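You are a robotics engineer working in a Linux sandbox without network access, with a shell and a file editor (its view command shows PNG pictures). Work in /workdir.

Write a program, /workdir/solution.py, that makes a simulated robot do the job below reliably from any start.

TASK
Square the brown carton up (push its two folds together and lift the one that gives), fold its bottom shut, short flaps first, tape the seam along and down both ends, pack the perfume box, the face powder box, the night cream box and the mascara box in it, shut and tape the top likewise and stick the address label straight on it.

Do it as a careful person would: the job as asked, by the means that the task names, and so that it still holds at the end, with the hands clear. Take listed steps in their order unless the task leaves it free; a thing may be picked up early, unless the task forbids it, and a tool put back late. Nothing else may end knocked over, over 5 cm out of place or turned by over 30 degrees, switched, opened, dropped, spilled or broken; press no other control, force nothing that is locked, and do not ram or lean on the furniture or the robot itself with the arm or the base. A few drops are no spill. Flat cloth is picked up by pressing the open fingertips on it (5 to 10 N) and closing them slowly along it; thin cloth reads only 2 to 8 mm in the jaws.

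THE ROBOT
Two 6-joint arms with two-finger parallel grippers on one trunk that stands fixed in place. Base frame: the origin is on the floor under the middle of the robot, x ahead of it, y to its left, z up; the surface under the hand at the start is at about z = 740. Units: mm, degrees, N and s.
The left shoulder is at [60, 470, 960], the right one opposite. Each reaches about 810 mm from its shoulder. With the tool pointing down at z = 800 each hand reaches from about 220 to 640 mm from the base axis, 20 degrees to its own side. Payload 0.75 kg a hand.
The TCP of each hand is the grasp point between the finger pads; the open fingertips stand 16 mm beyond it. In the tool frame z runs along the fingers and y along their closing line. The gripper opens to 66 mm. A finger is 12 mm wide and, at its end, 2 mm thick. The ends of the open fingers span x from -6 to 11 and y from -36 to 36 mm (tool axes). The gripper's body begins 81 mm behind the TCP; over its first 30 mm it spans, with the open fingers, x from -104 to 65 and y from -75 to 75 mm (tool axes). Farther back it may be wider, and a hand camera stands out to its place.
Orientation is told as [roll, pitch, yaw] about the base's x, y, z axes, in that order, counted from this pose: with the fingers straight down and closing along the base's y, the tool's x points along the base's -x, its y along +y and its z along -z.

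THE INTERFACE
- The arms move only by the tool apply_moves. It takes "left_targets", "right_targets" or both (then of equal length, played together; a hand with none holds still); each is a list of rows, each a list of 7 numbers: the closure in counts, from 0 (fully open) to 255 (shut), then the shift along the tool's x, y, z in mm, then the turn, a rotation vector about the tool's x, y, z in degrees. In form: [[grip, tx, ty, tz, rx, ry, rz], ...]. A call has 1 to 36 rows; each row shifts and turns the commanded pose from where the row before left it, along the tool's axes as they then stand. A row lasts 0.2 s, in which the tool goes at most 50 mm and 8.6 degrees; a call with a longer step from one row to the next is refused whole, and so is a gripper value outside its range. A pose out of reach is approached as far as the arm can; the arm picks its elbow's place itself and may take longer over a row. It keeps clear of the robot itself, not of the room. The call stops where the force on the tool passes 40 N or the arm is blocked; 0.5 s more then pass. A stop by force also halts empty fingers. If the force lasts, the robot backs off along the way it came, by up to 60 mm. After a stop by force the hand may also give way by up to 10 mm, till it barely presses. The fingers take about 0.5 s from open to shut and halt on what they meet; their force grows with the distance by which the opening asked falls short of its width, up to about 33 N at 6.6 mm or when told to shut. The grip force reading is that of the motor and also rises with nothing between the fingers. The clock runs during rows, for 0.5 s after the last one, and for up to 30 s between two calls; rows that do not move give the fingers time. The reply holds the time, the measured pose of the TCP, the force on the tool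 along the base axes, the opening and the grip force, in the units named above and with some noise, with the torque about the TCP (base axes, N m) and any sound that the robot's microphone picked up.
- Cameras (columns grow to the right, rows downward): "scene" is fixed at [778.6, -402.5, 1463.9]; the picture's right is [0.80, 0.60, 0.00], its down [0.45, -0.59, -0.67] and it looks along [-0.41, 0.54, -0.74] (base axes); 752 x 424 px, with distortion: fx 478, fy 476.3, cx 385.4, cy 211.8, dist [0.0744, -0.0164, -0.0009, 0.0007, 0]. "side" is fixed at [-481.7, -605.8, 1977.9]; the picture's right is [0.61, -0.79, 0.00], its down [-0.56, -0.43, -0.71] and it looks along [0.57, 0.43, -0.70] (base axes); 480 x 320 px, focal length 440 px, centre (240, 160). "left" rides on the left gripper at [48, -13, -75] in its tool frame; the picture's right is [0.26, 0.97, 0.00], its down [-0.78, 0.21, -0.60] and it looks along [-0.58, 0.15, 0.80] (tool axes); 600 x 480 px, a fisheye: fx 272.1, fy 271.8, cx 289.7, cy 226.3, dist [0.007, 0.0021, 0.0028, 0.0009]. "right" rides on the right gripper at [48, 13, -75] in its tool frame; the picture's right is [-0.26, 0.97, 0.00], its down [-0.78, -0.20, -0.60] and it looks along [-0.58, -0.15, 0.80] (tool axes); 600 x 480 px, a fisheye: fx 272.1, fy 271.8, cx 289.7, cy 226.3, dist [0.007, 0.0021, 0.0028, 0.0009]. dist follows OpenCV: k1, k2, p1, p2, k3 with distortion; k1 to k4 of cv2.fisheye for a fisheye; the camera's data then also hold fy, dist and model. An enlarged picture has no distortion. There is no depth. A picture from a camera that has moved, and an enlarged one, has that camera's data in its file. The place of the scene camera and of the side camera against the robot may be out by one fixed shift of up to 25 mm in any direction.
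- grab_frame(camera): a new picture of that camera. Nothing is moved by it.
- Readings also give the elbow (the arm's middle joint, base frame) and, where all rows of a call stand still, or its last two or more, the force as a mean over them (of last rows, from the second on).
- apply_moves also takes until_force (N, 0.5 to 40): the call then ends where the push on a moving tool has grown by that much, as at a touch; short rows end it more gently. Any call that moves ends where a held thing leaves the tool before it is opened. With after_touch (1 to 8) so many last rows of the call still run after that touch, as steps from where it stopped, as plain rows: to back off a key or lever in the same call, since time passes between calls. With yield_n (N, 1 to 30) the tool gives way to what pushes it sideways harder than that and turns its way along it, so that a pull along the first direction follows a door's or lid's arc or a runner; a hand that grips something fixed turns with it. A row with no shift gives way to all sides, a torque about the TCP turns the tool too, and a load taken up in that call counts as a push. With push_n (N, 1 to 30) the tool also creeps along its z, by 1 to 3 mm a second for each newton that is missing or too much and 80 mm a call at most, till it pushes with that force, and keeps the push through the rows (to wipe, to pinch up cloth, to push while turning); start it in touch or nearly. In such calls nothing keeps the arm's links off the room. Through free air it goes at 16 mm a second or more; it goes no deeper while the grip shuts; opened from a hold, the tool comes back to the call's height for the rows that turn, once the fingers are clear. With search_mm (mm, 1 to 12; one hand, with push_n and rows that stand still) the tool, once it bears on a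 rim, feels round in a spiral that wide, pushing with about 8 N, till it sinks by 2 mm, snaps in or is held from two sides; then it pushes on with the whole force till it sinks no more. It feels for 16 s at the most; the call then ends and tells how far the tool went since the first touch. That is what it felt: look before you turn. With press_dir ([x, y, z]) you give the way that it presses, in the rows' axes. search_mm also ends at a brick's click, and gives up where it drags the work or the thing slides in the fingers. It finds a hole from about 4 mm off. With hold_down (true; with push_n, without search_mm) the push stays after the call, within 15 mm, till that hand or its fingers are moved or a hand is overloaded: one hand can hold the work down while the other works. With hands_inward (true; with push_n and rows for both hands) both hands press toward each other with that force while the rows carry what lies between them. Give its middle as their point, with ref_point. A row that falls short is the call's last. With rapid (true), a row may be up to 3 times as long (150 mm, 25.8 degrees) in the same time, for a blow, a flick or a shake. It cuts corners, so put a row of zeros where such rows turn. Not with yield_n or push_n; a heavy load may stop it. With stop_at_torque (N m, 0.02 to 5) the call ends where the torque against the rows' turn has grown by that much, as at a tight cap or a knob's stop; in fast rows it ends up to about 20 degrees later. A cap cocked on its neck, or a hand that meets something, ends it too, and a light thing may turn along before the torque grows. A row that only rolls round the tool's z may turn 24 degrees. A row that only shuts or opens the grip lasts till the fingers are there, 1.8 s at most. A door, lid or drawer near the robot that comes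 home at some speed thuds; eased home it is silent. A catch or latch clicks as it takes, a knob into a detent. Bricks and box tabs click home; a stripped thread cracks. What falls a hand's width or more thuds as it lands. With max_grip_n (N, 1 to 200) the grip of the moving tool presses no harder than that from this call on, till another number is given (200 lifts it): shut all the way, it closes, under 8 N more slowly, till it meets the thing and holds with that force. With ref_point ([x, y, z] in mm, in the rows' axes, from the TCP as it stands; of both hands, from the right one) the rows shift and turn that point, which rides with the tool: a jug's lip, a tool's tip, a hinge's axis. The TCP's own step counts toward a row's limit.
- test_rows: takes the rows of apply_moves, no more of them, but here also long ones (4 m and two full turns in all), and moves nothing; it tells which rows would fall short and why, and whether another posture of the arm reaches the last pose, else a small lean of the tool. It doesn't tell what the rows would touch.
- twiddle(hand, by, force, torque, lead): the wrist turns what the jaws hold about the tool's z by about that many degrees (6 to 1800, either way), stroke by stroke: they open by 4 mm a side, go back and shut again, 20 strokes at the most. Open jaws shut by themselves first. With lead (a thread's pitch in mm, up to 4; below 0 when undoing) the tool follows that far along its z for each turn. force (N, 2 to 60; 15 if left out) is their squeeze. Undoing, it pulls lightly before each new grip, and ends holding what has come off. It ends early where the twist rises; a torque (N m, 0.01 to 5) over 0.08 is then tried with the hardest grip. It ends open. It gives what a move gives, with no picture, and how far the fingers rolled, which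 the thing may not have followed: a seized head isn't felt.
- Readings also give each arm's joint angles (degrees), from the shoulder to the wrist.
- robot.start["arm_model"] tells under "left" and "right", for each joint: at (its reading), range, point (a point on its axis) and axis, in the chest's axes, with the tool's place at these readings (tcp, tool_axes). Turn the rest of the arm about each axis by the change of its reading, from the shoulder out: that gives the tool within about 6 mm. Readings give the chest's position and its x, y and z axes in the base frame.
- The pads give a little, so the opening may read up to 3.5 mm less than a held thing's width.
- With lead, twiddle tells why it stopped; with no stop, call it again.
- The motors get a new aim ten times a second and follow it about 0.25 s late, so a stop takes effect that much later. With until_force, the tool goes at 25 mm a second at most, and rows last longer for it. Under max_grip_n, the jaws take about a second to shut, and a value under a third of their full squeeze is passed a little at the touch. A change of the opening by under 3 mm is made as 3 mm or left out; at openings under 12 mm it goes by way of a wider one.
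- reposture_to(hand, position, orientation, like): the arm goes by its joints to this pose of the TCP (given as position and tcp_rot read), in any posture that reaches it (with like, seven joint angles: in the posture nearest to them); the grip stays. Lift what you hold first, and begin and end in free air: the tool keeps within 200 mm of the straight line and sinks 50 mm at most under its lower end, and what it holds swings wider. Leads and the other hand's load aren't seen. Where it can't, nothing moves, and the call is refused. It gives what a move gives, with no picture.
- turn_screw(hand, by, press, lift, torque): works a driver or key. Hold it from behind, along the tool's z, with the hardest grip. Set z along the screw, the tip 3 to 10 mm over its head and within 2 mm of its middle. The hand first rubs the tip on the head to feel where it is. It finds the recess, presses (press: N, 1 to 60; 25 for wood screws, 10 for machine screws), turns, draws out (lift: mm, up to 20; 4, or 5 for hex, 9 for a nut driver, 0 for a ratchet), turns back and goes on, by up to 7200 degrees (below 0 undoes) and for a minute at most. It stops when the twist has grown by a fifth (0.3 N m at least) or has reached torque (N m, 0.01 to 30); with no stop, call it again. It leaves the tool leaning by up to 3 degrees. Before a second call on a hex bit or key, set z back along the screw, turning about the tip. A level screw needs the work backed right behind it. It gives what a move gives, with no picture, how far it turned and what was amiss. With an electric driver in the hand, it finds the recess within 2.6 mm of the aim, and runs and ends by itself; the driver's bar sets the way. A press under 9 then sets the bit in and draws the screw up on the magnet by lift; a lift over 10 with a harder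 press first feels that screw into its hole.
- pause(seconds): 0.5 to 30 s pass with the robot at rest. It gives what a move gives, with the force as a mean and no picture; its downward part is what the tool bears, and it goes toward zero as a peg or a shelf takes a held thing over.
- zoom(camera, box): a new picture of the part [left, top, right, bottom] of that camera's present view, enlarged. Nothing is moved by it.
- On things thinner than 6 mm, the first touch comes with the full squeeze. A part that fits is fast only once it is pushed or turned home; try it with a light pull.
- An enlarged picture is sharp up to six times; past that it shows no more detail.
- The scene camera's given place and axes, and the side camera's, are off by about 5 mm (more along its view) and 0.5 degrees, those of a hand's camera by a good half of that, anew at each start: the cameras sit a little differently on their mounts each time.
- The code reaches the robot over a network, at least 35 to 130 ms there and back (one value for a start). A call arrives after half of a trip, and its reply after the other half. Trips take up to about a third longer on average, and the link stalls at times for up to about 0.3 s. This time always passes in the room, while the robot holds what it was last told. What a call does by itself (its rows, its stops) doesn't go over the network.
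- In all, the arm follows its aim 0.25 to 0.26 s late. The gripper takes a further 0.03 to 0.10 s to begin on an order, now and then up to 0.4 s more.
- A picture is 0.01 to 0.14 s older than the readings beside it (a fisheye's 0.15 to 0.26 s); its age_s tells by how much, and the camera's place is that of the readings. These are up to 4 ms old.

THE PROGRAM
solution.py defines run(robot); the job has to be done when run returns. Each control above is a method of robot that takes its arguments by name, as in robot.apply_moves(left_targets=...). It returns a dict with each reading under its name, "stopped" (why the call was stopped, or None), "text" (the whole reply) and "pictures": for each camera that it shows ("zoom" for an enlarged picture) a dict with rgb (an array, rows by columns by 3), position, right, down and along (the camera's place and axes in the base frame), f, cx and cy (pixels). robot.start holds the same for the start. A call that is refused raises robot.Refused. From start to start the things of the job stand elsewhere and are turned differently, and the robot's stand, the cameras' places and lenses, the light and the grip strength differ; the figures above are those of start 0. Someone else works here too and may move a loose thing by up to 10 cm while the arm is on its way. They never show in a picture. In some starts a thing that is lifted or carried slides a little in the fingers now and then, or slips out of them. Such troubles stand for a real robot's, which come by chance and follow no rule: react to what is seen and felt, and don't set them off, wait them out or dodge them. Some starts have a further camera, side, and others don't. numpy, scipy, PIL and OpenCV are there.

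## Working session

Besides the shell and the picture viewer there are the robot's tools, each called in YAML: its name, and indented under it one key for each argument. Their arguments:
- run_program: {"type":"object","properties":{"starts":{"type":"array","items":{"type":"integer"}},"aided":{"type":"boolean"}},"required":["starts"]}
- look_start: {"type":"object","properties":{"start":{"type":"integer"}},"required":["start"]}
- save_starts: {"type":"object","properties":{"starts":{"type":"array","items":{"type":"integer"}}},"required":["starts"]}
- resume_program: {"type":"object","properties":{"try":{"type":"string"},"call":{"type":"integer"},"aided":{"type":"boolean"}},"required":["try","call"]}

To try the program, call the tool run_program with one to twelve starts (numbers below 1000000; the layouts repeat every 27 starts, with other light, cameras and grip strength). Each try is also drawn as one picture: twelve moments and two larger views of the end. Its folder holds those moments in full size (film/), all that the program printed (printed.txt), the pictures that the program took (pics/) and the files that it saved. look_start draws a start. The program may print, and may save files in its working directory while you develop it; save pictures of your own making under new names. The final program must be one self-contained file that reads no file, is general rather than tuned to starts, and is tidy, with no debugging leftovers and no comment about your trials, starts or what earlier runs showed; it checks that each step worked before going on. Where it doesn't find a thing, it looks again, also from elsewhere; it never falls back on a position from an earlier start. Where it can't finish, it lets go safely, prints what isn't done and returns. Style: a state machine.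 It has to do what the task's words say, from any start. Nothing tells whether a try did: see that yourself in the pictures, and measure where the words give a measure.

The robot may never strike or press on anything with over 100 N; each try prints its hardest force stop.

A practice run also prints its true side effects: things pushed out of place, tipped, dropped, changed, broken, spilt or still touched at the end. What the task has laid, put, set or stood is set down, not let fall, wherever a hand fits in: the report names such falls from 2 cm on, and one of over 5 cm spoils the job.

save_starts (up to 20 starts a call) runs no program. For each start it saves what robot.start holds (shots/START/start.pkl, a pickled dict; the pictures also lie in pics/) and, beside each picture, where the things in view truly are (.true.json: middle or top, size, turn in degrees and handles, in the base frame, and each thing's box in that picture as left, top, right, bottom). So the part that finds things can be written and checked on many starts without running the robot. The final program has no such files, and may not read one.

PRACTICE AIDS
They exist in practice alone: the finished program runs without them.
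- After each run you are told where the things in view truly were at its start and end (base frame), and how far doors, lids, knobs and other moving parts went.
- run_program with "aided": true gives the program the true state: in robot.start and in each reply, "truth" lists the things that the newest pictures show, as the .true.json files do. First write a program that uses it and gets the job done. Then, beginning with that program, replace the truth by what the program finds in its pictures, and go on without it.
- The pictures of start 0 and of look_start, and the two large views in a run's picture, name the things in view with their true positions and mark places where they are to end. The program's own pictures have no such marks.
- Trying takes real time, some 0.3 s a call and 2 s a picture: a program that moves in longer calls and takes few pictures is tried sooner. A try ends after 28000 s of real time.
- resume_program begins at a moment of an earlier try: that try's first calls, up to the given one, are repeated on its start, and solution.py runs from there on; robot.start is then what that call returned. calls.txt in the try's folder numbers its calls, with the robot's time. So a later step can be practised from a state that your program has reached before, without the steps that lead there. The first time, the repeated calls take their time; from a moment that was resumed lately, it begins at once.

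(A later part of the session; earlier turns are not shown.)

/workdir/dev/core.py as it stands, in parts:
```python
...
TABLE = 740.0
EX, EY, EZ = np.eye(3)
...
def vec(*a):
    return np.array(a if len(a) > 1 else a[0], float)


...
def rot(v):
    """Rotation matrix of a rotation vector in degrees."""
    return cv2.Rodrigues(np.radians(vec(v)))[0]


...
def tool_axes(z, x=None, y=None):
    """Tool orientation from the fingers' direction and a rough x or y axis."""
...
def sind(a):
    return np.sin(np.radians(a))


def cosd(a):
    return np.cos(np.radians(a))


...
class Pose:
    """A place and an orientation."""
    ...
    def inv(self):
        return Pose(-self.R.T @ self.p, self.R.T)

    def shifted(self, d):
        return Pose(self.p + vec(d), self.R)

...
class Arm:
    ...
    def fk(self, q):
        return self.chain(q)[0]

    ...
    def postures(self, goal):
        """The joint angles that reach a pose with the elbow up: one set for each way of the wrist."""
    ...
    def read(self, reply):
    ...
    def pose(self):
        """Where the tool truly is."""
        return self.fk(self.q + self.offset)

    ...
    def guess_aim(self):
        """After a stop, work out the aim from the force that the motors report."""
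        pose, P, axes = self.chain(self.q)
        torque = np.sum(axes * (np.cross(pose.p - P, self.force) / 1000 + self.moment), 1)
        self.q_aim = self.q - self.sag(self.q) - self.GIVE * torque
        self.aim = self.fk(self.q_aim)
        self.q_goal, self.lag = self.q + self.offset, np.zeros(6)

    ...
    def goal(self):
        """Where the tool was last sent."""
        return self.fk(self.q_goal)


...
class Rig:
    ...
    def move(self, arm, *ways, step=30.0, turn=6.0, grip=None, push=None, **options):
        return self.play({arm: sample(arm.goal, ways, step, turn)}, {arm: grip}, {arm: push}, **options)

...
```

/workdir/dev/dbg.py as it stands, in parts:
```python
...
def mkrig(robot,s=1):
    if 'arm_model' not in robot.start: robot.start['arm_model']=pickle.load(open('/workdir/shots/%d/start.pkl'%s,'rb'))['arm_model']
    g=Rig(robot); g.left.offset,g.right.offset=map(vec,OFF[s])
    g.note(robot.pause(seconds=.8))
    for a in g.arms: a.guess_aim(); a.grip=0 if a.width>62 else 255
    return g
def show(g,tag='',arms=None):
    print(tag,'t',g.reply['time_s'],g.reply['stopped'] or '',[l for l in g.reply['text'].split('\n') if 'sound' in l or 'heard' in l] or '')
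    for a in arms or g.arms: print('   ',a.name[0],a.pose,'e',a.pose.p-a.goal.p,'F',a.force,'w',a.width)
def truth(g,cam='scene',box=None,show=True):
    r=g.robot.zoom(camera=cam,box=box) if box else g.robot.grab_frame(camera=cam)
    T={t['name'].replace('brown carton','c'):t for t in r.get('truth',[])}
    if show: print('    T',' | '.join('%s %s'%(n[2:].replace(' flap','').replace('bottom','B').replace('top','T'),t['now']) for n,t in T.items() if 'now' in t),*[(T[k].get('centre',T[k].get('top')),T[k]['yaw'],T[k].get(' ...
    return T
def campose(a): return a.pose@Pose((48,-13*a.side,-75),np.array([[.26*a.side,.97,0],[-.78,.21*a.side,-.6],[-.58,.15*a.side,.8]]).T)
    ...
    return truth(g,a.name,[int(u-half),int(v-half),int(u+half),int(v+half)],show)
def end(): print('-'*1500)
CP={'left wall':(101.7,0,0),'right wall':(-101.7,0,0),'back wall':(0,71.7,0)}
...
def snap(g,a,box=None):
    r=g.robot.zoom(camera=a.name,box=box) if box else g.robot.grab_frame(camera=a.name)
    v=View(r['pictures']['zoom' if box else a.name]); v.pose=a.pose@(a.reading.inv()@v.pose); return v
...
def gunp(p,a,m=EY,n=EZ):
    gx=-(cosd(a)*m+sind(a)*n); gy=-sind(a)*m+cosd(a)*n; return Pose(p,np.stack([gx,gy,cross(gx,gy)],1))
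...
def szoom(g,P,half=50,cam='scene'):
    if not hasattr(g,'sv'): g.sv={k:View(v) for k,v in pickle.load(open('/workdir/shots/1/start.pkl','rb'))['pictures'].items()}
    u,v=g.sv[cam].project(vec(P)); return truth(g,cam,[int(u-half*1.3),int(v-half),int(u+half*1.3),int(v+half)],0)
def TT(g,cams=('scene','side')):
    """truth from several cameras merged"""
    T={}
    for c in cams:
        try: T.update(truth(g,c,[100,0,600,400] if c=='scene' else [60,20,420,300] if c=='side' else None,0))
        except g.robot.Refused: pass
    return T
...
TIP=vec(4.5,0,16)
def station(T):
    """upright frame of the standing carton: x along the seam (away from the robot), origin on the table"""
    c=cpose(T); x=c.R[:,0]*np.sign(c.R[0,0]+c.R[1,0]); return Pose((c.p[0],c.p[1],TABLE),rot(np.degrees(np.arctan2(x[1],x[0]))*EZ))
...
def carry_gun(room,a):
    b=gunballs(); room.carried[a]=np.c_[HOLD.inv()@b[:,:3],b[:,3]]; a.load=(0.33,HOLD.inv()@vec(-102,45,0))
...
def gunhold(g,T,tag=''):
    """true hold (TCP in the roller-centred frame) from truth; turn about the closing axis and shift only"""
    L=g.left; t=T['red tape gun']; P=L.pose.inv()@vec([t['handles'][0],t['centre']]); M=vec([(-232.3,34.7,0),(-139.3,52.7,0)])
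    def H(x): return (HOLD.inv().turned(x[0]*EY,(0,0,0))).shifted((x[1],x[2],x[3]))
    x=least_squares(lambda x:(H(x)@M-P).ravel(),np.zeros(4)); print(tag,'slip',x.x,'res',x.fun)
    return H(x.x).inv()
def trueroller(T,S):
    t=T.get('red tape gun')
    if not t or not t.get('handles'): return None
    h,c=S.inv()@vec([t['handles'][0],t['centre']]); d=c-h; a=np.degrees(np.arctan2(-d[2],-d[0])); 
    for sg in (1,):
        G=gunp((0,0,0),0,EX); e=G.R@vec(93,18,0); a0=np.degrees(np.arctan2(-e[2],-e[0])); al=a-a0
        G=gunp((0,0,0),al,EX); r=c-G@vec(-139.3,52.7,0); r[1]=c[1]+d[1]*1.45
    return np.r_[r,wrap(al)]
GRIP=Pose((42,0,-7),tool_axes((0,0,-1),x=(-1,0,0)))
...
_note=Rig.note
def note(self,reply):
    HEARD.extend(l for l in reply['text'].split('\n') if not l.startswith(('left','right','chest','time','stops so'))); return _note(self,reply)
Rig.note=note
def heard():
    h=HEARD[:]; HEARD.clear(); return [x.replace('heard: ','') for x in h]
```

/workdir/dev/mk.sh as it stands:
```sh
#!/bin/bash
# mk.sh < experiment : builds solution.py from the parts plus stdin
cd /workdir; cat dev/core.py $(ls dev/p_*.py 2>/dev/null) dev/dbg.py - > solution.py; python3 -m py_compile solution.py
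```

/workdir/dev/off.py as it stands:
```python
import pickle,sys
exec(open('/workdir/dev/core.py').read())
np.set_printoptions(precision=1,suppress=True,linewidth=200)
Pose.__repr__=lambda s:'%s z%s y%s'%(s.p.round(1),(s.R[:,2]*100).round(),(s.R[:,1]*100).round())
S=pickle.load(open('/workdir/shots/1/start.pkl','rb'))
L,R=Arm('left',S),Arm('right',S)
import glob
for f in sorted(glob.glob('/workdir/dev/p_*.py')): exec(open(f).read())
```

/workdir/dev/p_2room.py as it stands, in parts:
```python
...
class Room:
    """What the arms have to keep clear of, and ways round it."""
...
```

View /workdir/v/a.png

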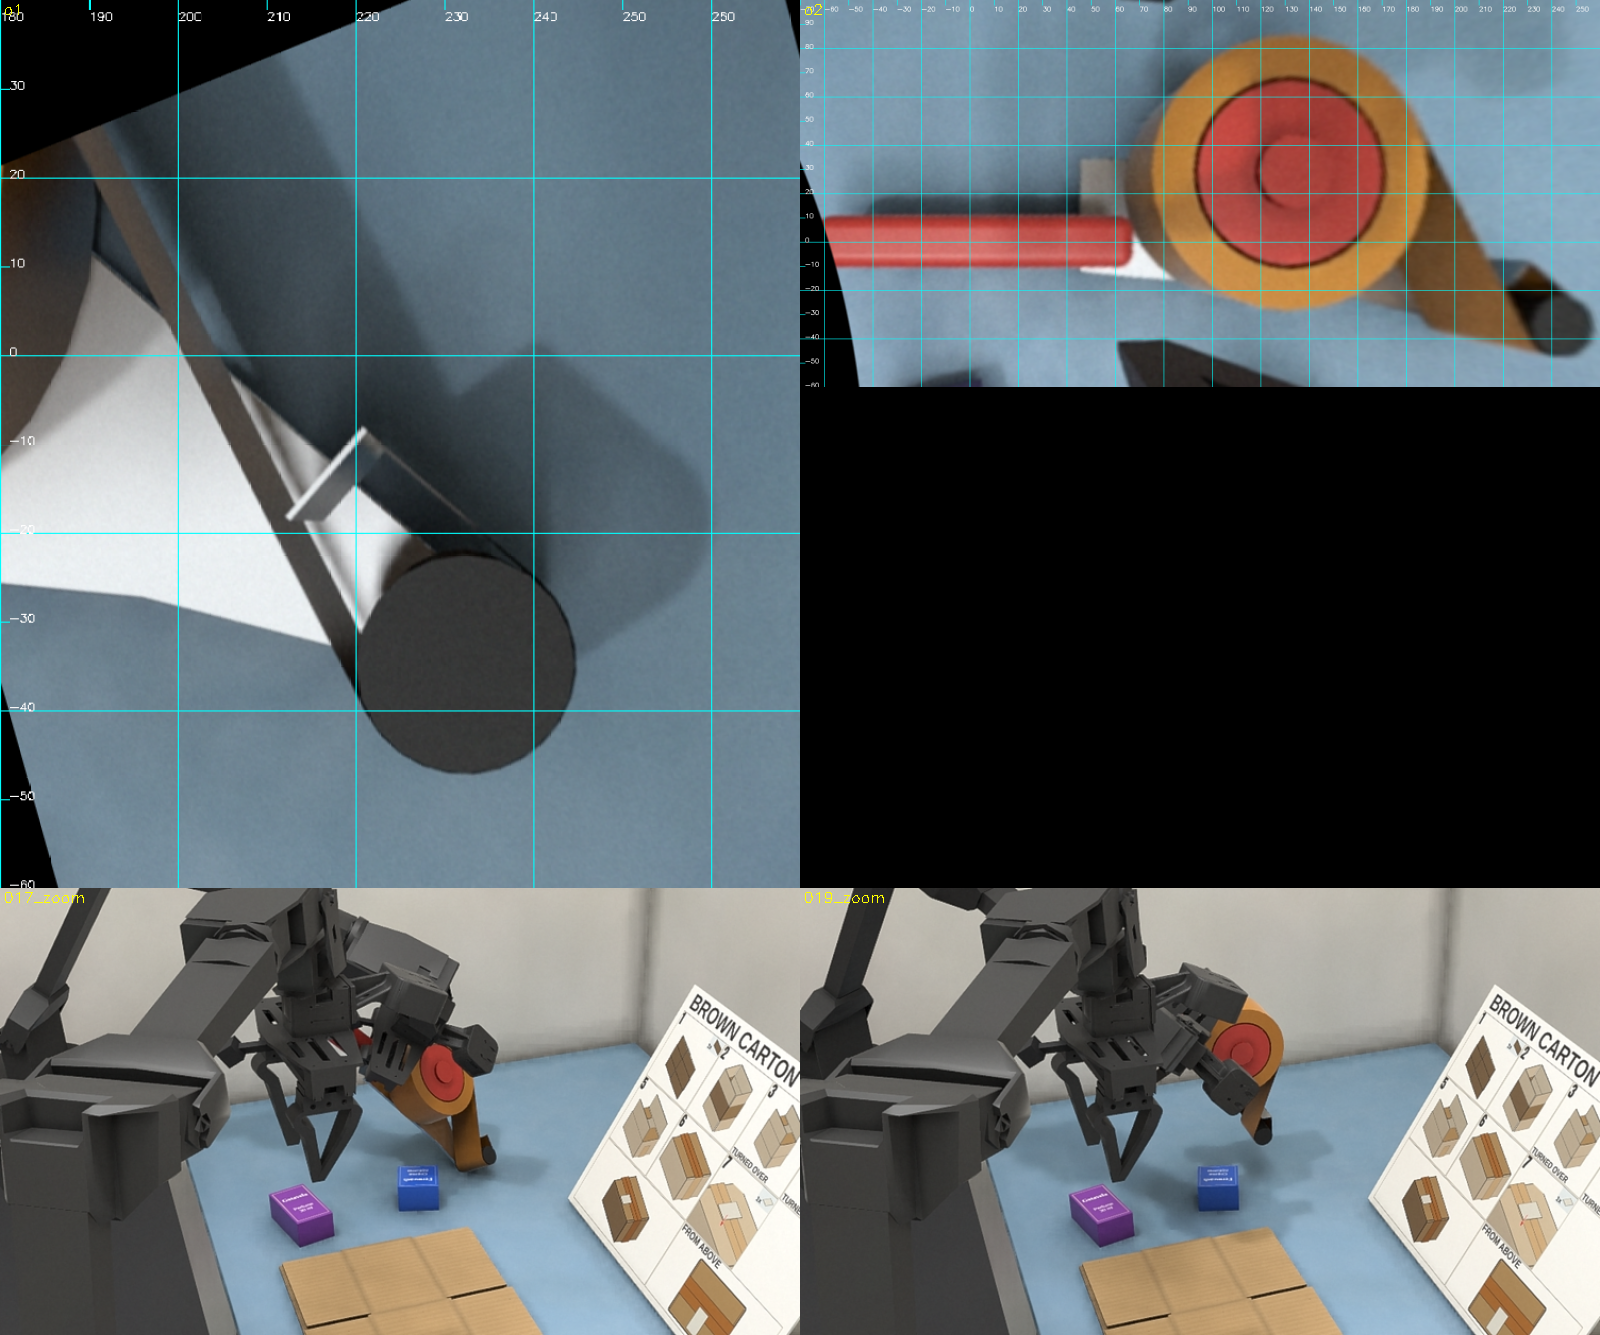

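```bash
cd /workdir && sed -n 420,432p runs/027_start1/solution.py; dev/m.py v/a.png 3 600 runs/027_start1/pics/005_left.png runs/027_start1/pics/009_left.png runs/026_start1/pics/005_left.png; cat runs/027_start1/pics/005_left.json | head -c 900; cat dev/m.py
```

```text
    return im
def run(robot):
    g=mkrig(robot); L,R=g.arms
    H=vec(331,392,769); ims=[]
    for c,u0,u1,z in (((232,-20),190,270,27),((20,0),-70,190,17)):
        # camera straight above
        Rm=tool_axes((-sind(10),0,-cosd(10)),x=(-1,0,0)); P=Pose(H+(c[0],c[1],220),Rm)@Pose((-48,13,75))
        go(g,L,P); g.move(L,P,free=True); v=snap(g,L); uv=v.project(H+(c[0],c[1],z)); print(uv,v.pose.p-H)
        if z==27:
            v=snap(g,L,[int(uv[0]-70),int(uv[1]-70),int(uv[0]+70),int(uv[1]+70)]); ortho(v,Pose(H+(0,0,z)),180,270,-60,40,8,'o1.png')
        else: ortho(v,Pose(H+(0,0,z)),-70,260,-60,100,4,'o2.png')
    G=Pose(H+(48,0,-7),tool_axes((sind(20),0,-cosd(20)),x=(-1,0,0)))
    go(g,L,G.back(100)); g.move(L,G.back(50),free=True)
{"position": [560.8, 383.5, 987.4], "right": [-0.1788, 0.9838, 0.0151], "down": [0.888, 0.1547, 0.4331], "along": [0.4238, 0.0907, -0.9012], "f": 272.1, "cx": 289.7, "cy": 226.3, "fy": 271.8, "dist": [0.007, 0.0021, 0.0028, 0.0009], "model": "fisheye", "age_s": 0.235}#!/usr/bin/env python3
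"""montage: m.py out cols width files..."""
import sys,cv2,numpy as np,os
out,cols,w=sys.argv[1],int(sys.argv[2]),int(sys.argv[3]); ims=[]
for f in sys.argv[4:]:
    im=cv2.imread(f); im=cv2.resize(im,(w,int(im.shape[0]*w/im.shape[1])),interpolation=cv2.INTER_AREA)
    cv2.putText(im,os.path.basename(f)[:-4],(3,14),0,.5,(0,255,255),1); ims.append(im)
rows=[]
for i in range(0,len(ims),cols):
    r=ims[i:i+cols]; h=max(x.shape[0] for x in r)
    r=[np.pad(x,((0,h-x.shape[0]),(0,0),(0,0))) for x in r]+[np.zeros((h,w,3),np.uint8)]*(cols-len(r)); rows.append(np.hstack(r))
cv2.imwrite(out,np.vstack(rows))
```

View /workdir/v/a.png

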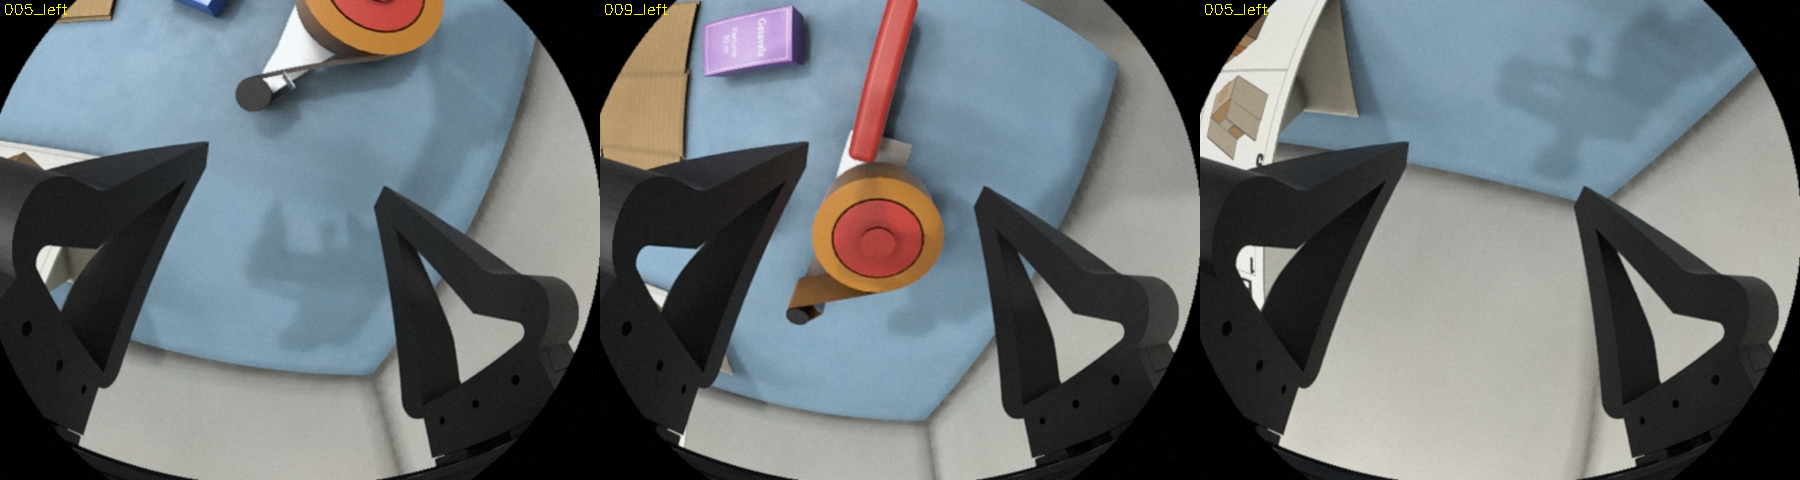

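```bash
cd /workdir && sed -n 240,258p runs/054_start1/calls.txt | tr '\n' ';'; dev/mk.sh <<'E'
def run(robot):
    global HOLD
    g=mkrig(robot); L,R=g.arms; room=Room(g); HOLD=Pose((232.3,-34.7,0)).inv()@GRIP; carry_gun(room,L); L.guess_aim()
    T=TT(g); S=station(T); HOLD=gunhold(g,T,'start'); carry_gun(room,L); RC=HOLD.inv().p
    W=lambda s,z,a: S@gunp((s,0,z),a,EX)@HOLD
    def to(s,z,a,f=(0,0),step=5,pic=0):
        g.move(L,W(s,z,a),step=step,turn=3,push=(S.R@(f[0],0,f[1]),RC)); T=TT(g,('scene',)); G=S.inv()@L.pose@HOLD.inv()
        print((s,z,a),'read',G.p,round(np.degrees(np.arctan2(-G.R[2,0],-G.R[0,0])),1),'true',trueroller(T,S),'F',S.R.T@L.force,'w',L.width,heard())
        if pic: szoom(g,L.pose@RC,45,'side')
    to(60,178,50,(1,-3)); to(85,178,28,(1,-3)); to(100,178,24,(1,-2)); to(110,176,22,(0,-1)); to(114,166,22,(-2,-1),3); to(113,155,22,(-4,-1),3); to(113,140,22,(-4,-1),3,1); to(113,122,22,(-4,-1),3,1)
    for a in (30,38,44,50,56,62): to(113,122,a,(-4,-1))
    to(150,122,62); to(150,215,70,step=10)
    g.move(L,L.goal.shifted((-300,220,20))); szoom(g,S@vec(70,0,120),45,'side'); 
    end()
E
cat > dev/t.py <<'E'
exec(open('/workdir/dev/off.py').read()); exec(open('/workdir/dev/dbg.py').read())
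HOLD=Pose((232.3,-34.7,0)).inv()@GRIP
S=Pose((429,45,TABLE),rot(22*EZ)); W=lambda s,z,a: S@gunp((s,0,z),a,EX)@HOLD
for k in ((85,178,28),(100,178,24),(114,166,22),(113,122,22),(116,116,15)): print(k,L.postures(W(*k))[:1],W(*k)@HOLD.inv()@vec(-292,35,0))
E
python3 dev/t.py
```

```text
240 389.4 s zoom;241 390.6 s apply_moves;242 390.7 s zoom;243 391.7 s apply_moves;244 391.8 s zoom;245 393.0 s apply_moves;246 393.1 s zoom;247 394.3 s apply_moves;248 396.5 s apply_moves;249 398.1 s apply_moves;250 404.4 s apply_moves;251 404.5 s zoom;252 412.3 s apply_moves;253 413.3 s apply_moves;254 413.4 s zoom;255 415.4 s apply_moves;256 415.5 s zoom;257 417.3 s apply_moves;258 417.4 s zoom;(85, 178, 28) [array([ 17. ,  44.9,  63. , 104. ,  53.2, 129.5])] [ 731.6  167.3 1086. ]
(100, 178, 24) [array([ 15.5,  50. ,  55.3, 101.5,  54.1, 136.9])] [ 755.9  177.1 1068.7]
(114, 166, 22) [array([ 14.4,  55.3,  48.6, 100. ,  54.8, 140.9])] [ 773.6  184.2 1047.8]
(113, 122, 22) [array([ 14.5,  58.8,  50.3, 103.6,  55.8, 134.6])] [ 772.6  183.8 1003.8]
(116, 116, 15) [array([ 13.6,  65.2,  42.8, 102.5,  56.4, 143.2])] [789.7 190.7 965.4]
```

```bash
cd /workdir && sed -i '/^def run/,$ s/,22,(/,25,(/g; /^def run/,$ s/178,24,(/178,26,(/' solution.py && tail -8 solution.py | cut -c1-220
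```

```text
        g.move(L,W(s,z,a),step=step,turn=3,push=(S.R@(f[0],0,f[1]),RC)); T=TT(g,('scene',)); G=S.inv()@L.pose@HOLD.inv()
        print((s,z,a),'read',G.p,round(np.degrees(np.arctan2(-G.R[2,0],-G.R[0,0])),1),'true',trueroller(T,S),'F',S.R.T@L.force,'w',L.width,heard())
        if pic: szoom(g,L.pose@RC,45,'side')
    to(60,178,50,(1,-3)); to(85,178,28,(1,-3)); to(100,178,26,(1,-2)); to(110,176,25,(0,-1)); to(114,166,25,(-2,-1),3); to(113,155,25,(-4,-1),3); to(113,140,25,(-4,-1),3,1); to(113,122,25,(-4,-1),3,1)
    for a in (30,38,44,50,56,62): to(113,122,a,(-4,-1))
    to(150,122,62); to(150,215,70,step=10)
    g.move(L,L.goal.shifted((-300,220,20))); szoom(g,S@vec(70,0,120),45,'side'); 
    end()
```

resume_program:
  try: "054_start1"
  call: 251
  aided: true

```text
start 1: the program ran to its end; ended at 445 s after 39 calls; force stops 0; side effects: pc carton back bottom is still touched; pc gun is still touched; picture: runs/057_start1/film.png
truly, at the start (base frame, mm): perfume box middle [323.0, 280.0, 757.0], turned 13.0 degrees; brown carton inside top [355.0, 105.0, 813.0], turned -90.0 degrees; face powder box middle [459.0, -317.0, 752.0], turned -10.0 degrees; night cream box middle [473.0, 291.0, 758.0], turned 164.0 degrees; mascara box middle [359.0, -225.0, 751.0], turned 175.0 degrees; address label middle [513.0, -240.0, 815.0], turned -90.0 degrees; brown carton left bottom flap middle [318.0, 135.0, 748.0], turned to 0.0 degrees (shut 90.0, open 0.0); brown carton front bottom flap middle [314.0, 105.0, 742.0], turned to 0.0 degrees (shut 90.0, open 0.0); brown carton left wall middle [395.0, 135.0, 748.0], turned to 2.0 degrees (shut 90.0, open 0.0); brown carton back bottom flap middle [314.0, -35.0, 751.0], turned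 to 0.0 degrees (shut 90.0, open 0.0); brown carton right bottom flap middle [318.0, -65.0, 744.0], turned to -0.0 degrees (shut 90.0, open 0.0); brown carton left top flap middle [472.0, 135.0, 748.0], turned to 0.0 degrees (shut 90.0, open 0.0); brown carton front top flap middle [476.0, 105.0, 742.0], turned to 0.0 degrees (shut 90.0, open 0.0); brown carton back wall middle [395.0, -35.0, 751.0], turned to 178.0 degrees (shut 90.0, open 0.0); brown carton right wall middle [395.0, -65.0, 744.0], turned to 2.0 degrees (shut 90.0, open 0.0); brown carton back top flap middle [476.0, -35.0, 751.0], turned to 0.0 degrees (shut 90.0, open 0.0)
truly, at the end (base frame, mm): brown carton middle [404.0, 108.0, 856.0], turned -158.0 degrees; perfume box middle [323.0, 280.0, 757.0], turned 13.0 degrees; brown carton inside top [430.0, 42.0, 896.0], turned -158.0 degrees; face powder box middle [459.0, -317.0, 752.0], turned -10.0 degrees; night cream box middle [472.0, 292.0, 758.0], turned 163.0 degrees; mascara box middle [359.0, -225.0, 751.0], turned 175.0 degrees; address label middle [513.0, -240.0, 815.0], turned -90.0 degrees; brown carton back bottom flap middle [442.0, 7.0, 902.0], turned to 90.3 degrees (shut 90.0, open 0.0); brown carton back wall middle [456.0, -26.0, 856.0], turned to 90.5 degrees (shut 90.0, open 0.0); brown carton right bottom flap middle [368.0, 17.0, 898.0], turned to 90.0 degrees (shut 90.0, open 0.0); red tape gun middle [270.0, 316.0, 1115.0], turned -162.0 degrees; brown carton front bottom flap middle [417.0, 75.0, 902.0], turned to 90.3 degrees (shut 90.0, open 0.0); brown carton left bottom flap middle [491.0, 66.0, 898.0], turned to 90.0 degrees (shut 90.0, open 0.0); brown carton right wall middle [335.0, 4.0, 856.0], turned to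 89.5 degrees (shut 90.0, open 0.0); brown carton back top flap middle [455.0, -25.0, 775.0], turned to 1.4 degrees (shut 90.0, open 0.0); brown carton left wall middle [524.0, 79.0, 856.0], turned to 89.5 degrees (shut 90.0, open 0.0)
truly, parts that move: brown carton left bottom flap turns from 90 (shut) to 0 (open) degrees: 0 at the start, 0 to 90 on the way, 90 at the end; brown carton front bottom flap turns from 90 (shut) to 0 (open) degrees: 0 at the start, 0 to 90.3 on the way, 90.3 at the end; brown carton left wall turns from 90 (shut) to 0 (open) degrees: 2 at the start, 2 to 89.5 on the way, 89.5 at the end; brown carton back bottom flap turns from 90 (shut) to 0 (open) degrees: 0 at the start, 0 to 90.3 on the way, 90.3 at the end; brown carton right bottom flap turns from 90 (shut) to 0 (open) degrees: -0 at the start, -0 to 90 on the way, 90 at the end; brown carton left top flap turns from 90 (shut) to 0 (open) degrees: 0 at the start, -1.2 to 0 on the way, -1.2 at the end; brown carton front top flap turns from 90 (shut) to 0 (open) degrees: 0 at the start, 0 to 0 on the way, 0 at the end; brown carton back wall turns from 90 (shut) to 0 (open) degrees: 178 at the start, 90.5 to 178 on the way, 90.5 at the end
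  5.7 115.7  28.8] F [ 0.7  2.8 -1.9] w 21.8 []
(113, 122, 25) read [113.9   2.1 109. ] 26.1 true [120.4   5.7  99.7  28.8] F [ 3.5  1.  -1. ] w 21.8 []
(113, 122, 30) read [113.1   3.8 100. ] 30.3 true [120.2   7.9  91.4  33.3] F [11.4 -6.7 -7. ] w 22.0 []
(113, 122, 38) read [110.8   2.6 101.1] 37.8 true [120.5   8.6  91.4  41.4] F [11.6 -6.4 -6.9] w 22.0 []
(113, 122, 44) read [108.8   1.5 101.9] 43.3 true [119.2   8.3  93.3  46.9] F [ 8.2 -5.3 -5.8] w 22.1 []
(113, 122, 50) read [111.    2.6 108.5] 48.5 true [123.    9.2 100.5  52.4] F [10.3 -6.1 -6.1] w 22.1 []
(113, 122, 56) read [115.8   3.8 109.7] 54.7 true [128.3  10.  103.7  58.5] F [10.7 -5.5 -4.5] w 22.1 ['snap']
(113, 122, 62) read [120.1   5.2 112.5] 61.2 true [134.9   9.2 107.4  65.4] F [10.7 -4.4 -2.8] w 22.1 []
(150, 122, 62) read [151.5   0.5 112.2] 63.0 true [164.    4.2 107.2  66.8] F [-5.7  4.9 -3.4] w 22.1 []
(150, 215, 70) read [150.1  -1.9 196.6] 70.1 true [166.5   1.7 193.8  74.9] F [ 1.5 -1.4 -7.7] w 22.1 []
---------------------------------------------------------------------------------------------------------------------------------------------------------------------------------------------------------------------------------------------------------------------------------------------------------------------------------------------------------------------------------------------------------------------------------------------------------------------------------------------------------------------------------------------------------------------------------------------------------------------------------------------------------------------------------------------------------------------------------------------------------------------------------------------------------------------------------------------------------------------------------------------------------------------------------------------------------------------------------------------------------------------------------------------------------------------------------------------------------------------------------------------------------------------------------------------------------------------------------------------------------------------------------------------------------------------------------------------------------------------------------------------------------------------------------------------------------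---------------------------------------------------------------------------------------------------
```

```bash
cd /workdir && d=$(ls -dt runs/*/ | head -1); grep -v '^-----' $d/printed.txt | cut -c1-200; python3 - <<E
import json,glob,os
fs=[f[:-4]+'png' for f in sorted(glob.glob('$d/pics/*.json')) if 'true' not in f and json.load(open(f))['f']>1000]
os.system('dev/m.py v/a.png 3 560 '+' '.join(fs))
E
```

```text
start slip [-6.2 -2.4 -1.2 -5.2] res [-0.3 -0.8 -0.   0.3  0.8  0. ]
(60, 178, 50) read [ 55.5  -0.8 175.2] 48.9 true [ 54.8   1.5 175.8  48.5] F [-4.2  3.   2.4] w 21.8 ['rip, rip']
(85, 178, 28) read [ 83.9   0.5 173.7] 27.2 true [ 84.6   4.2 173.8  27. ] F [-4.6  3.4  0.8] w 21.8 ['rip']
(100, 178, 26) read [ 99.5  -0.3 173.5] 25.5 true [ 99.3   3.7 174.3  25. ] F [-7.2  5.4  0.6] w 21.8 []
(110, 176, 25) read [114.3   1.7 167.2] 25.5 true [116.5   6.4 164.2  26.2] F [-6.   3.9 -1.3] w 21.8 ['rip']
(114, 166, 25) read [116.    1.1 151.5] 26.6 true [120.9   3.1 143.8  28.7] F [-5.6  5.3 -2.3] w 21.8 []
(113, 155, 25) read [115.    1.9 141.8] 26.4 true [120.1   4.8 133.7  28.8] F [ 4.4 -0.5 -1.4] w 21.8 []
(113, 140, 25) read [114.    2.1 124.7] 26.0 true [120.4   5.7 115.7  28.8] F [ 0.7  2.8 -1.9] w 21.8 []
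(113, 122, 25) read [113.9   2.1 109. ] 26.1 true [120.4   5.7  99.7  28.8] F [ 3.5  1.  -1. ] w 21.8 []
(113, 122, 30) read [113.1   3.8 100. ] 30.3 true [120.2   7.9  91.4  33.3] F [11.4 -6.7 -7. ] w 22.0 []
(113, 122, 38) read [110.8   2.6 101.1] 37.8 true [120.5   8.6  91.4  41.4] F [11.6 -6.4 -6.9] w 22.0 []
(113, 122, 44) read [108.8   1.5 101.9] 43.3 true [119.2   8.3  93.3  46.9] F [ 8.2 -5.3 -5.8] w 22.1 []
(113, 122, 50) read [111.    2.6 108.5] 48.5 true [123.    9.2 100.5  52.4] F [10.3 -6.1 -6.1] w 22.1 []
(113, 122, 56) read [115.8   3.8 109.7] 54.7 true [128.3  10.  103.7  58.5] F [10.7 -5.5 -4.5] w 22.1 ['snap']
(113, 122, 62) read [120.1   5.2 112.5] 61.2 true [134.9   9.2 107.4  65.4] F [10.7 -4.4 -2.8] w 22.1 []
(150, 122, 62) read [151.5   0.5 112.2] 63.0 true [164.    4.2 107.2  66.8] F [-5.7  4.9 -3.4] w 22.1 []
(150, 215, 70) read [150.1  -1.9 196.6] 70.1 true [166.5   1.7 193.8  74.9] F [ 1.5 -1.4 -7.7] w 22.1 []
```

View /workdir/v/a.png

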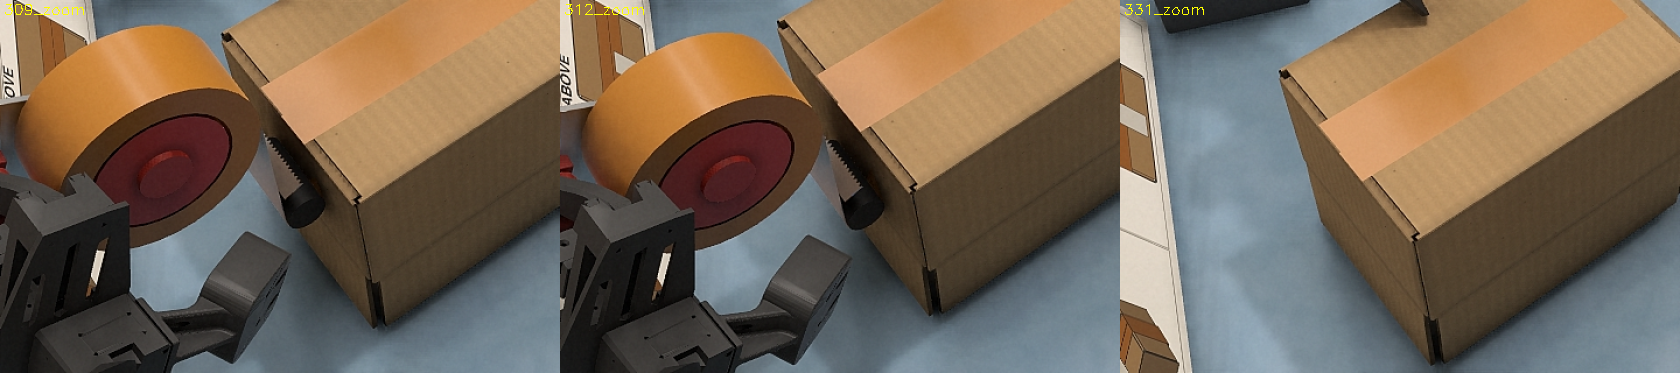

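```bash
cd /workdir
python3 - <<'E'
s=open('/workdir/dev/dbg.py').read()
s=s.replace("""    for a in g.arms: a.guess_aim(); a.grip=0 if a.width>62 else 255
    return g""","""    for a in g.arms: a.guess_aim(); a.grip=0 if a.width>62 else 255
    import glob; best=None
    for f in sorted(glob.glob('/workdir/runs/*/states.pkl'))[-12:]:
        for t,st in pickle.load(open(f,'rb')):
            d=sum(np.abs(x['q']-a.q).sum() for x,a in zip(st,g.arms))+abs(t-g.reply['time_s'])*.05
            if best is None or d<best[0]: best=d,st
    if best and best[0]<2.5:
        for x,a in zip(best[1],g.arms): a.__dict__.update({k:v for k,v in x.items() if k!='q'}); a.aim=a.fk(a.q_aim)
        print('restored',round(best[0],2))
    return g""")
s=s.replace("def end(): print('-'*1500)","STATES=[]\ndef end(): pickle.dump(STATES,open('states.pkl','wb')); print('-'*1500)")
s=s.replace("if not l.startswith(('left','right','chest','time','stops so'))); return _note(self,reply)","if not l.startswith(('left','right','chest','time','stops so'))); _note(self,reply)\n    STATES.append((reply['time_s'],[{k:getattr(a,k) for k in ('q','q_aim','q_goal','trim','lag','load','grip')} for a in self.arms])); return reply")
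s=s.replace("Pose((232.3,-34.7,0))","Pose((234.2,-32.8,0))").replace("M=vec([(-232.3,34.7,0),(-139.3,52.7,0)])","M=vec([(-234.2,32.8,0),(-140.8,50,0)])").replace("vec(93,18,0)","vec(93.4,17.2,0)").replace("vec(-139.3,52.7,0)","vec(-140.8,50,0)")
open('/workdir/dev/dbg.py','w').write(s)
E
cat > dev/zs.sh <<'E'
#!/bin/bash
# zs.sh [cols width]: print the newest run and make a montage of its close zooms and hand pictures
cd /workdir; d=$(ls -dt runs/*/ | head -1); echo $d; grep -v '^-----' $d/printed.txt | cut -c1-${W:-200}
python3 - <<P
import json,glob,os
fs=[f[:-4]+'png' for f in sorted(glob.glob('$d/pics/*.json')) if 'true' not in f and '/000_' not in f and (json.load(open(f))['f']>900 or 'zoom' not in f)]
if fs: os.system('dev/m.py v/a.png ${1:-3} ${2:-520} '+' '.join(fs[-12:]))
P
tail -1 $d/calls.txt
E
chmod +x dev/zs.sh; dev/mk.sh <<'E'
def run(robot):
    global HOLD
    g=mkrig(robot); L,R=g.arms; room=Room(g); HOLD=Pose((234.2,-32.8,0)).inv()@GRIP; carry_gun(room,L); L.guess_aim()
    T=TT(g); S=station(T)
    W=lambda s,z,a: S@gunp((s,0,z),a,EX)@HOLD
    g.move(L,W(-135,210,68),step=20,turn=4,free=True); g.move(L,W(-135,112,68),step=15,free=True); g.move(L,L.goal,free=True)
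    HOLD=gunhold(g,TT(g),'start'); carry_gun(room,L); RC=HOLD.inv().p
    def to(s,z,a,f=(0,0),step=5,pic=0):
        g.move(L,W(s,z,a),step=step,turn=3,push=(S.R@(f[0],0,f[1]),RC)); T=TT(g,('scene',)); G=S.inv()@L.pose@HOLD.inv()
        print((s,z,a),f,'read',G.p,round(np.degrees(np.arctan2(-G.R[2,0],-G.R[0,0])),1),'true',trueroller(T,S),'F',S.R.T@L.force,'w',L.width,heard())
        if pic: szoom(g,L.pose@RC,45,'side')
    to(-126,110,68)
    for f in (2,4,6,8): to(-116,110,68,(f,0))
    to(-116,135,68,(7,1)); to(-116,160,68,(6,2)); to(-114,186,72,(0,3)); to(-96,184,80,(1,1)); to(-92,178,82,(1,-3)); to(-55,178,85,(1,-3))
    P2=S@Pose((-20,-56,166),tool_axes((0,sind(45),-cosd(45)),x=-EZ))@Pose(-TIP)
    g.move(R,R.pose.shifted((0,0,15)),step=5)
    g.move(R,P2.shifted((0,0,15)),step=15); g.move(R,P2,P2,step=5,push=((0,0,-16),TIP))
    to(50,178,50,(1,-3),8); to(98,178,27,(1,-3),7)
    for a in (20,40,60,80): to(104+12*sind(a),166+12*cosd(a),26,(round(-4*sind(a),1),round(-4*cosd(a),1)),3)
    to(116,156,25,(-6,0),3); to(116,144,25,(-8,0),3); to(116,132,25,(-10,0),3,1)
    end()
E
```

```text
(no output)
```

resume_program:
  try: "052_start1"
  call: 222
  aided: true

```text
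start 1: the program ran to its end; ended at 499 s after 68 calls; force stops 0; side effects: pc gun is still touched; picture: runs/058_start1/film.png
truly, at the start (base frame, mm): perfume box middle [323.0, 280.0, 757.0], turned 13.0 degrees; brown carton inside top [355.0, 105.0, 813.0], turned -90.0 degrees; face powder box middle [459.0, -317.0, 752.0], turned -10.0 degrees; night cream box middle [473.0, 291.0, 758.0], turned 164.0 degrees; mascara box middle [359.0, -225.0, 751.0], turned 175.0 degrees; address label middle [513.0, -240.0, 815.0], turned -90.0 degrees; brown carton left bottom flap middle [318.0, 135.0, 748.0], turned to 0.0 degrees (shut 90.0, open 0.0); brown carton front bottom flap middle [314.0, 105.0, 742.0], turned to 0.0 degrees (shut 90.0, open 0.0); brown carton left wall middle [395.0, 135.0, 748.0], turned to 2.0 degrees (shut 90.0, open 0.0); brown carton back bottom flap middle [314.0, -35.0, 751.0], turned to 0.0 degrees (shut 90.0, open 0.0); brown carton right bottom flap middle [318.0, -65.0, 744.0], turned to -0.0 degrees (shut 90.0, open 0.0); brown carton left top flap middle [472.0, 135.0, 748.0], turned to 0.0 degrees (shut 90.0, open 0.0); brown carton front top flap middle [476.0, 105.0, 742.0], turned to 0.0 degrees (shut 90.0, open 0.0); brown carton back wall middle [395.0, -35.0, 751.0], turned to 178.0 degrees (shut 90.0, open 0.0); brown carton right wall middle [395.0, -65.0, 744.0], turned to 2.0 degrees (shut 90.0, open 0.0); brown carton back top flap middle [476.0, -35.0, 751.0], turned to 0.0 degrees (shut 90.0, open 0.0)
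truly, at the end (base frame, mm): brown carton middle [364.0, 79.0, 856.0], turned -162.0 degrees; perfume box middle [323.0, 280.0, 757.0], turned 13.0 degrees; brown carton inside top [387.0, 11.0, 896.0], turned -162.0 degrees; face powder box middle [459.0, -317.0, 752.0], turned -10.0 degrees; night cream box middle [472.0, 292.0, 758.0], turned 163.0 degrees; mascara box middle [359.0, -225.0, 751.0], turned 175.0 degrees; address label middle [513.0, -240.0, 815.0], turned -90.0 degrees; red tape gun middle [552.0, -10.0, 1036.0], turned -139.0 degrees; brown carton back wall middle [409.0, -58.0, 856.0], turned to 90.1 degrees (shut 90.0, open 0.0); brown carton back bottom flap middle [401.0, -31.0, 924.0], turned to 52.1 degrees (shut 90.0, open 0.0); brown carton left bottom flap middle [450.0, 31.0, 900.0], turned to 86.9 degrees (shut 90.0, open 0.0); brown carton left wall middle [484.0, 42.0, 856.0], turned to 89.9 degrees (shut 90.0, open 0.0); brown carton back top flap middle [410.0, -59.0, 775.0], turned to -1.5 degrees (shut 90.0, open 0.0); brown carton left top flap middle [484.0, 43.0, 779.0], turned to -1.2 degrees (shut 90.0, open 0.0); brown carton front bottom flap middle [373.0, 52.0, 924.0], turned to 52.1 degrees (shut 90.0, open 0.0); brown carton right bottom flap middle [324.0, -10.0, 900.0], turned to 86.9 degrees (shut 90.0, open 0.0)
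truly, parts that move: brown carton left bottom flap turns from 90 (shut) to 0 (open) degrees: 0 at the start, 0 to 90 on the way, 86.9 at the end; brown carton front bottom flap turns from 90 (shut) to 0 (open) degrees: 0 at the start, 0 to 90.3 on the way, 52.1 at the end; brown carton left wall turns from 90 (shut) to 0 (open) degrees: 2 at the start, 2 to 89.9 on the way, 89.9 at the end; brown carton back bottom flap turns from 90 (shut) to 0 (open) degrees: 0 at the start, 0 to 90.3 on the way, 52.1 at the end; brown carton right bottom flap turns from 90 (shut) to 0 (open) degrees: -0 at the start, -0 to 90 on the way, 86.9 at the end; brown carton left top flap turns from 90 (shut) to 0 (open) degrees: 0 at the start, -1.2 to 0 on the way, -1.2 at the end; brown carton front top flap turns from 90 (shut) to 0 (open) degrees: 0 at the start, 0 to 0 on the way, 0 at the end; brown carton back wall turns from 90 (shut) to 0 (open) degrees: 178 at the start, 90.1 to 178 on the way, 90.1 at the end
e [-110.9 -134.2  243.5   11.7] F [-0.7  0.2 -0.3] w 20.0 ['stopped in row 10 (left hand): the arm was blocked; the commanded pose is now the measured one']
(np.float64(115.8176930361465), np.float64(168.08377813200318), 26) (np.float64(-3.9), np.float64(-0.7)) read [-72.6 -34.1 224.4] 19.2 true [-102.5 -138.   247.6    8.5] F [-1.5  1.3  0.3] w 20.0 ['stopped in row 10 (left hand): the arm was blocked; the commanded pose is now the measured one']
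(116, 156, 25) (-6, 0) read [-76.8 -36.4 223.9] 16.7 true [-106.9 -140.4  246.     6.7] F [ 1.2 -2.  -1.2] w 20.0 ['stopped in row 10 (left hand): the arm was blocked; the commanded pose is now the measured one']
(116, 144, 25) (-8, 0) read [-78.8 -37.  225.3] 13.0 true [-108.7 -141.5  247.2    3.6] F [ 0.4 -1.2 -0.4] w 20.0 ['stopped in row 14 (left hand): the arm was blocked; the commanded pose is now the measured one']
(116, 132, 25) (-10, 0) read [-23.2 -39.7 199.9] 10.5 true [ -53.1 -134.4  277.4  -12.4] F [-15.3   1.8   7.9] w 27.4 []
------------------------------------------------------------------------------------------------------------------------------------------------------------------------------------------------------------------------------------------------------------------------------------------------------------------------------------------------------------------------------------------------------------------------------------------------------------------------------------------------------------------------------------------------------------------------------------------------------------------------------------------------------------------------------------------------------------------------------------------------------------------------------------------------------------------------------------------------------------------------------------------------------------------------------------------------------------------------------------------------------------------------------------------------------------------------------------------------------------------------------------------------------------------------------------------------------------------------------------------------------------------------------------------------------------------------------------------------------------------------------------------------------------------------------------------------------------------------------------------------------------------------------------------------------------
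```

```bash
cd /workdir && dev/zs.sh
```

```text
runs/058_start1/
start slip [-5.9 -7.7  1.2 -5.4] res [-0.4 -0.6 -0.   0.4  0.6  0. ]
(-126, 110, 68) (0, 0) read [-129.1    1.2  109.8] 67.4 true [-127.4    2.1  109.7   67.8] F [-1.1  4.4 -2.3] w 20.3 []
(-116, 110, 68) (2, 0) read [-127.4   -0.8  110. ] 67.1 true [-126.3    3.2  109.8   67.5] F [-5.7  4.1 -0.8] w 20.3 []
(-116, 110, 68) (4, 0) read [-124.3   -0.3  109.5] 67.5 true [-126.3    0.2  109.8   67.1] F [-4.8  4.8 -2.6] w 20.5 []
(-116, 110, 68) (6, 0) read [-122.2   -0.3  109.5] 67.8 true [-125.4    2.1  109.9   67. ] F [-7.4  4.8 -2.5] w 20.5 []
(-116, 110, 68) (8, 0) read [-113.4    0.8  107.8] 69.3 true [-127.     2.   110.1   65.5] F [-6.9  4.1 -2.1] w 21.1 []
(-116, 135, 68) (7, 1) read [-105.4    1.4  130.1] 70.5 true [-120.    -1.3  133.    66.3] F [-4.9 -0.5 -8.8] w 21.1 []
(-116, 160, 68) (6, 2) read [-102.3   -0.1  156.4] 69.9 true [-117.2   -1.7  159.1   65.6] F [-3.4 -0.8 -9.2] w 21.1 []
(-114, 186, 72) (0, 3) read [-114.7   -2.2  187.1] 71.3 true [-113.3  -21.6  183.6   71.6] F [ 1.  -1.2 -7.9] w 20.0 []
(-96, 184, 80) (1, 1) read [-88.7  -1.2 182.1] 80.5 true [-84.4 -22.4 179.3  81.5] F [ 2.2 -7.3 -6.1] w 20.0 []
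(-92, 178, 82) (1, -3) read [-85.   -1.4 179.5] 82.6 true [-81.7 -21.9 177.3  83.3] F [-0.4  0.3  3.2] w 20.0 []
(-55, 178, 85) (1, -3) read [-53.1  -1.8 179.7] 85.2 true [-50.9 -20.7 176.8  85.7] F [-3.   3.1  2.2] w 20.0 []
(50, 178, 50) (1, -3) read [-72.7 -22.4 172.9] 66.5 true [-105.5 -128.4  177.5   55.7] F [ 2.2 -5.2 -0.7] w 20.0 ['stopped in row 18 (left hand): the arm was blocked; the commanded pose is now the mea
(98, 178, 27) (1, -3) read [-79.9 -32.1 179.5] 52.9 true [-117.3 -128.7  194.1   40. ] F [ 2.5 -4.6  0.3] w 20.0 ['stopped in row 20 (left hand): the arm was blocked; the commanded pose is now the mea
(np.float64(108.10424171990803), np.float64(177.2763114494309), 26) (np.float64(-1.4), np.float64(-3.8)) read [-87.1 -31.6 198.7] 38.1 true [-122.9 -128.   221.4   24.9] F [ 1.2 -2.1  0.3] w 20.0 ['st
(np.float64(111.71345131623848), np.float64(175.19253331742775), 26) (np.float64(-2.6), np.float64(-3.1)) read [-85.  -30.6 211.9] 28.6 true [-118.7 -130.3  236.8   16.2] F [-0.9  0.5 -0.1] w 20.2 ['s
(np.float64(114.39230484541326), np.float64(172.0), 26) (np.float64(-3.5), np.float64(-2.0)) read [-79.4 -32.8 219.9] 23.0 true [-110.9 -134.2  243.5   11.7] F [-0.7  0.2 -0.3] w 20.0 ['stopped in row
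(np.float64(115.8176930361465), np.float64(168.08377813200318), 26) (np.float64(-3.9), np.float64(-0.7)) read [-72.6 -34.1 224.4] 19.2 true [-102.5 -138.   247.6    8.5] F [-1.5  1.3  0.3] w 20.0 ['st
(116, 156, 25) (-6, 0) read [-76.8 -36.4 223.9] 16.7 true [-106.9 -140.4  246.     6.7] F [ 1.2 -2.  -1.2] w 20.0 ['stopped in row 10 (left hand): the arm was blocked; the commanded pose is now the me
(116, 144, 25) (-8, 0) read [-78.8 -37.  225.3] 13.0 true [-108.7 -141.5  247.2    3.6] F [ 0.4 -1.2 -0.4] w 20.0 ['stopped in row 14 (left hand): the arm was blocked; the commanded pose is now the me
(116, 132, 25) (-10, 0) read [-23.2 -39.7 199.9] 10.5 true [ -53.1 -134.4  277.4  -12.4] F [-15.3   1.8   7.9] w 27.4 []
290 499.4 s zoom
```

```bash
cd /workdir && sed -n 223,236p runs/058_start1/calls.txt | tr '\n' ';'; dev/mk.sh <<'E'
def run(robot):
    global HOLD
    g=mkrig(robot); L,R=g.arms; HOLD=Pose((234.2,-32.8,0)).inv()@GRIP
    T=TT(g); print(T['red tape gun'],L.width,L.pose); snap(g,L); snap(g,R); szoom(g,L.pose.p,30,'scene'); szoom(g,L.pose.p,25,'side'); szoom(g,L.pose@HOLD.inv().p+(0,0,40),45,'scene'); szoom(g,L.pose@HOLD.inv().p+(0,0,40),40,'side')
    end()
E
```

```text
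223 373.1 s pause;224 373.2 s zoom;225 373.4 s zoom;226 378.2 s apply_moves;227 380.2 s apply_moves;228 381.0 s apply_moves;229 381.1 s zoom;230 381.2 s zoom;231 382.4 s apply_moves;232 382.5 s zoom;233 383.7 s apply_moves;234 383.8 s zoom;235 384.6 s apply_moves;236 384.7 s zoom;
```

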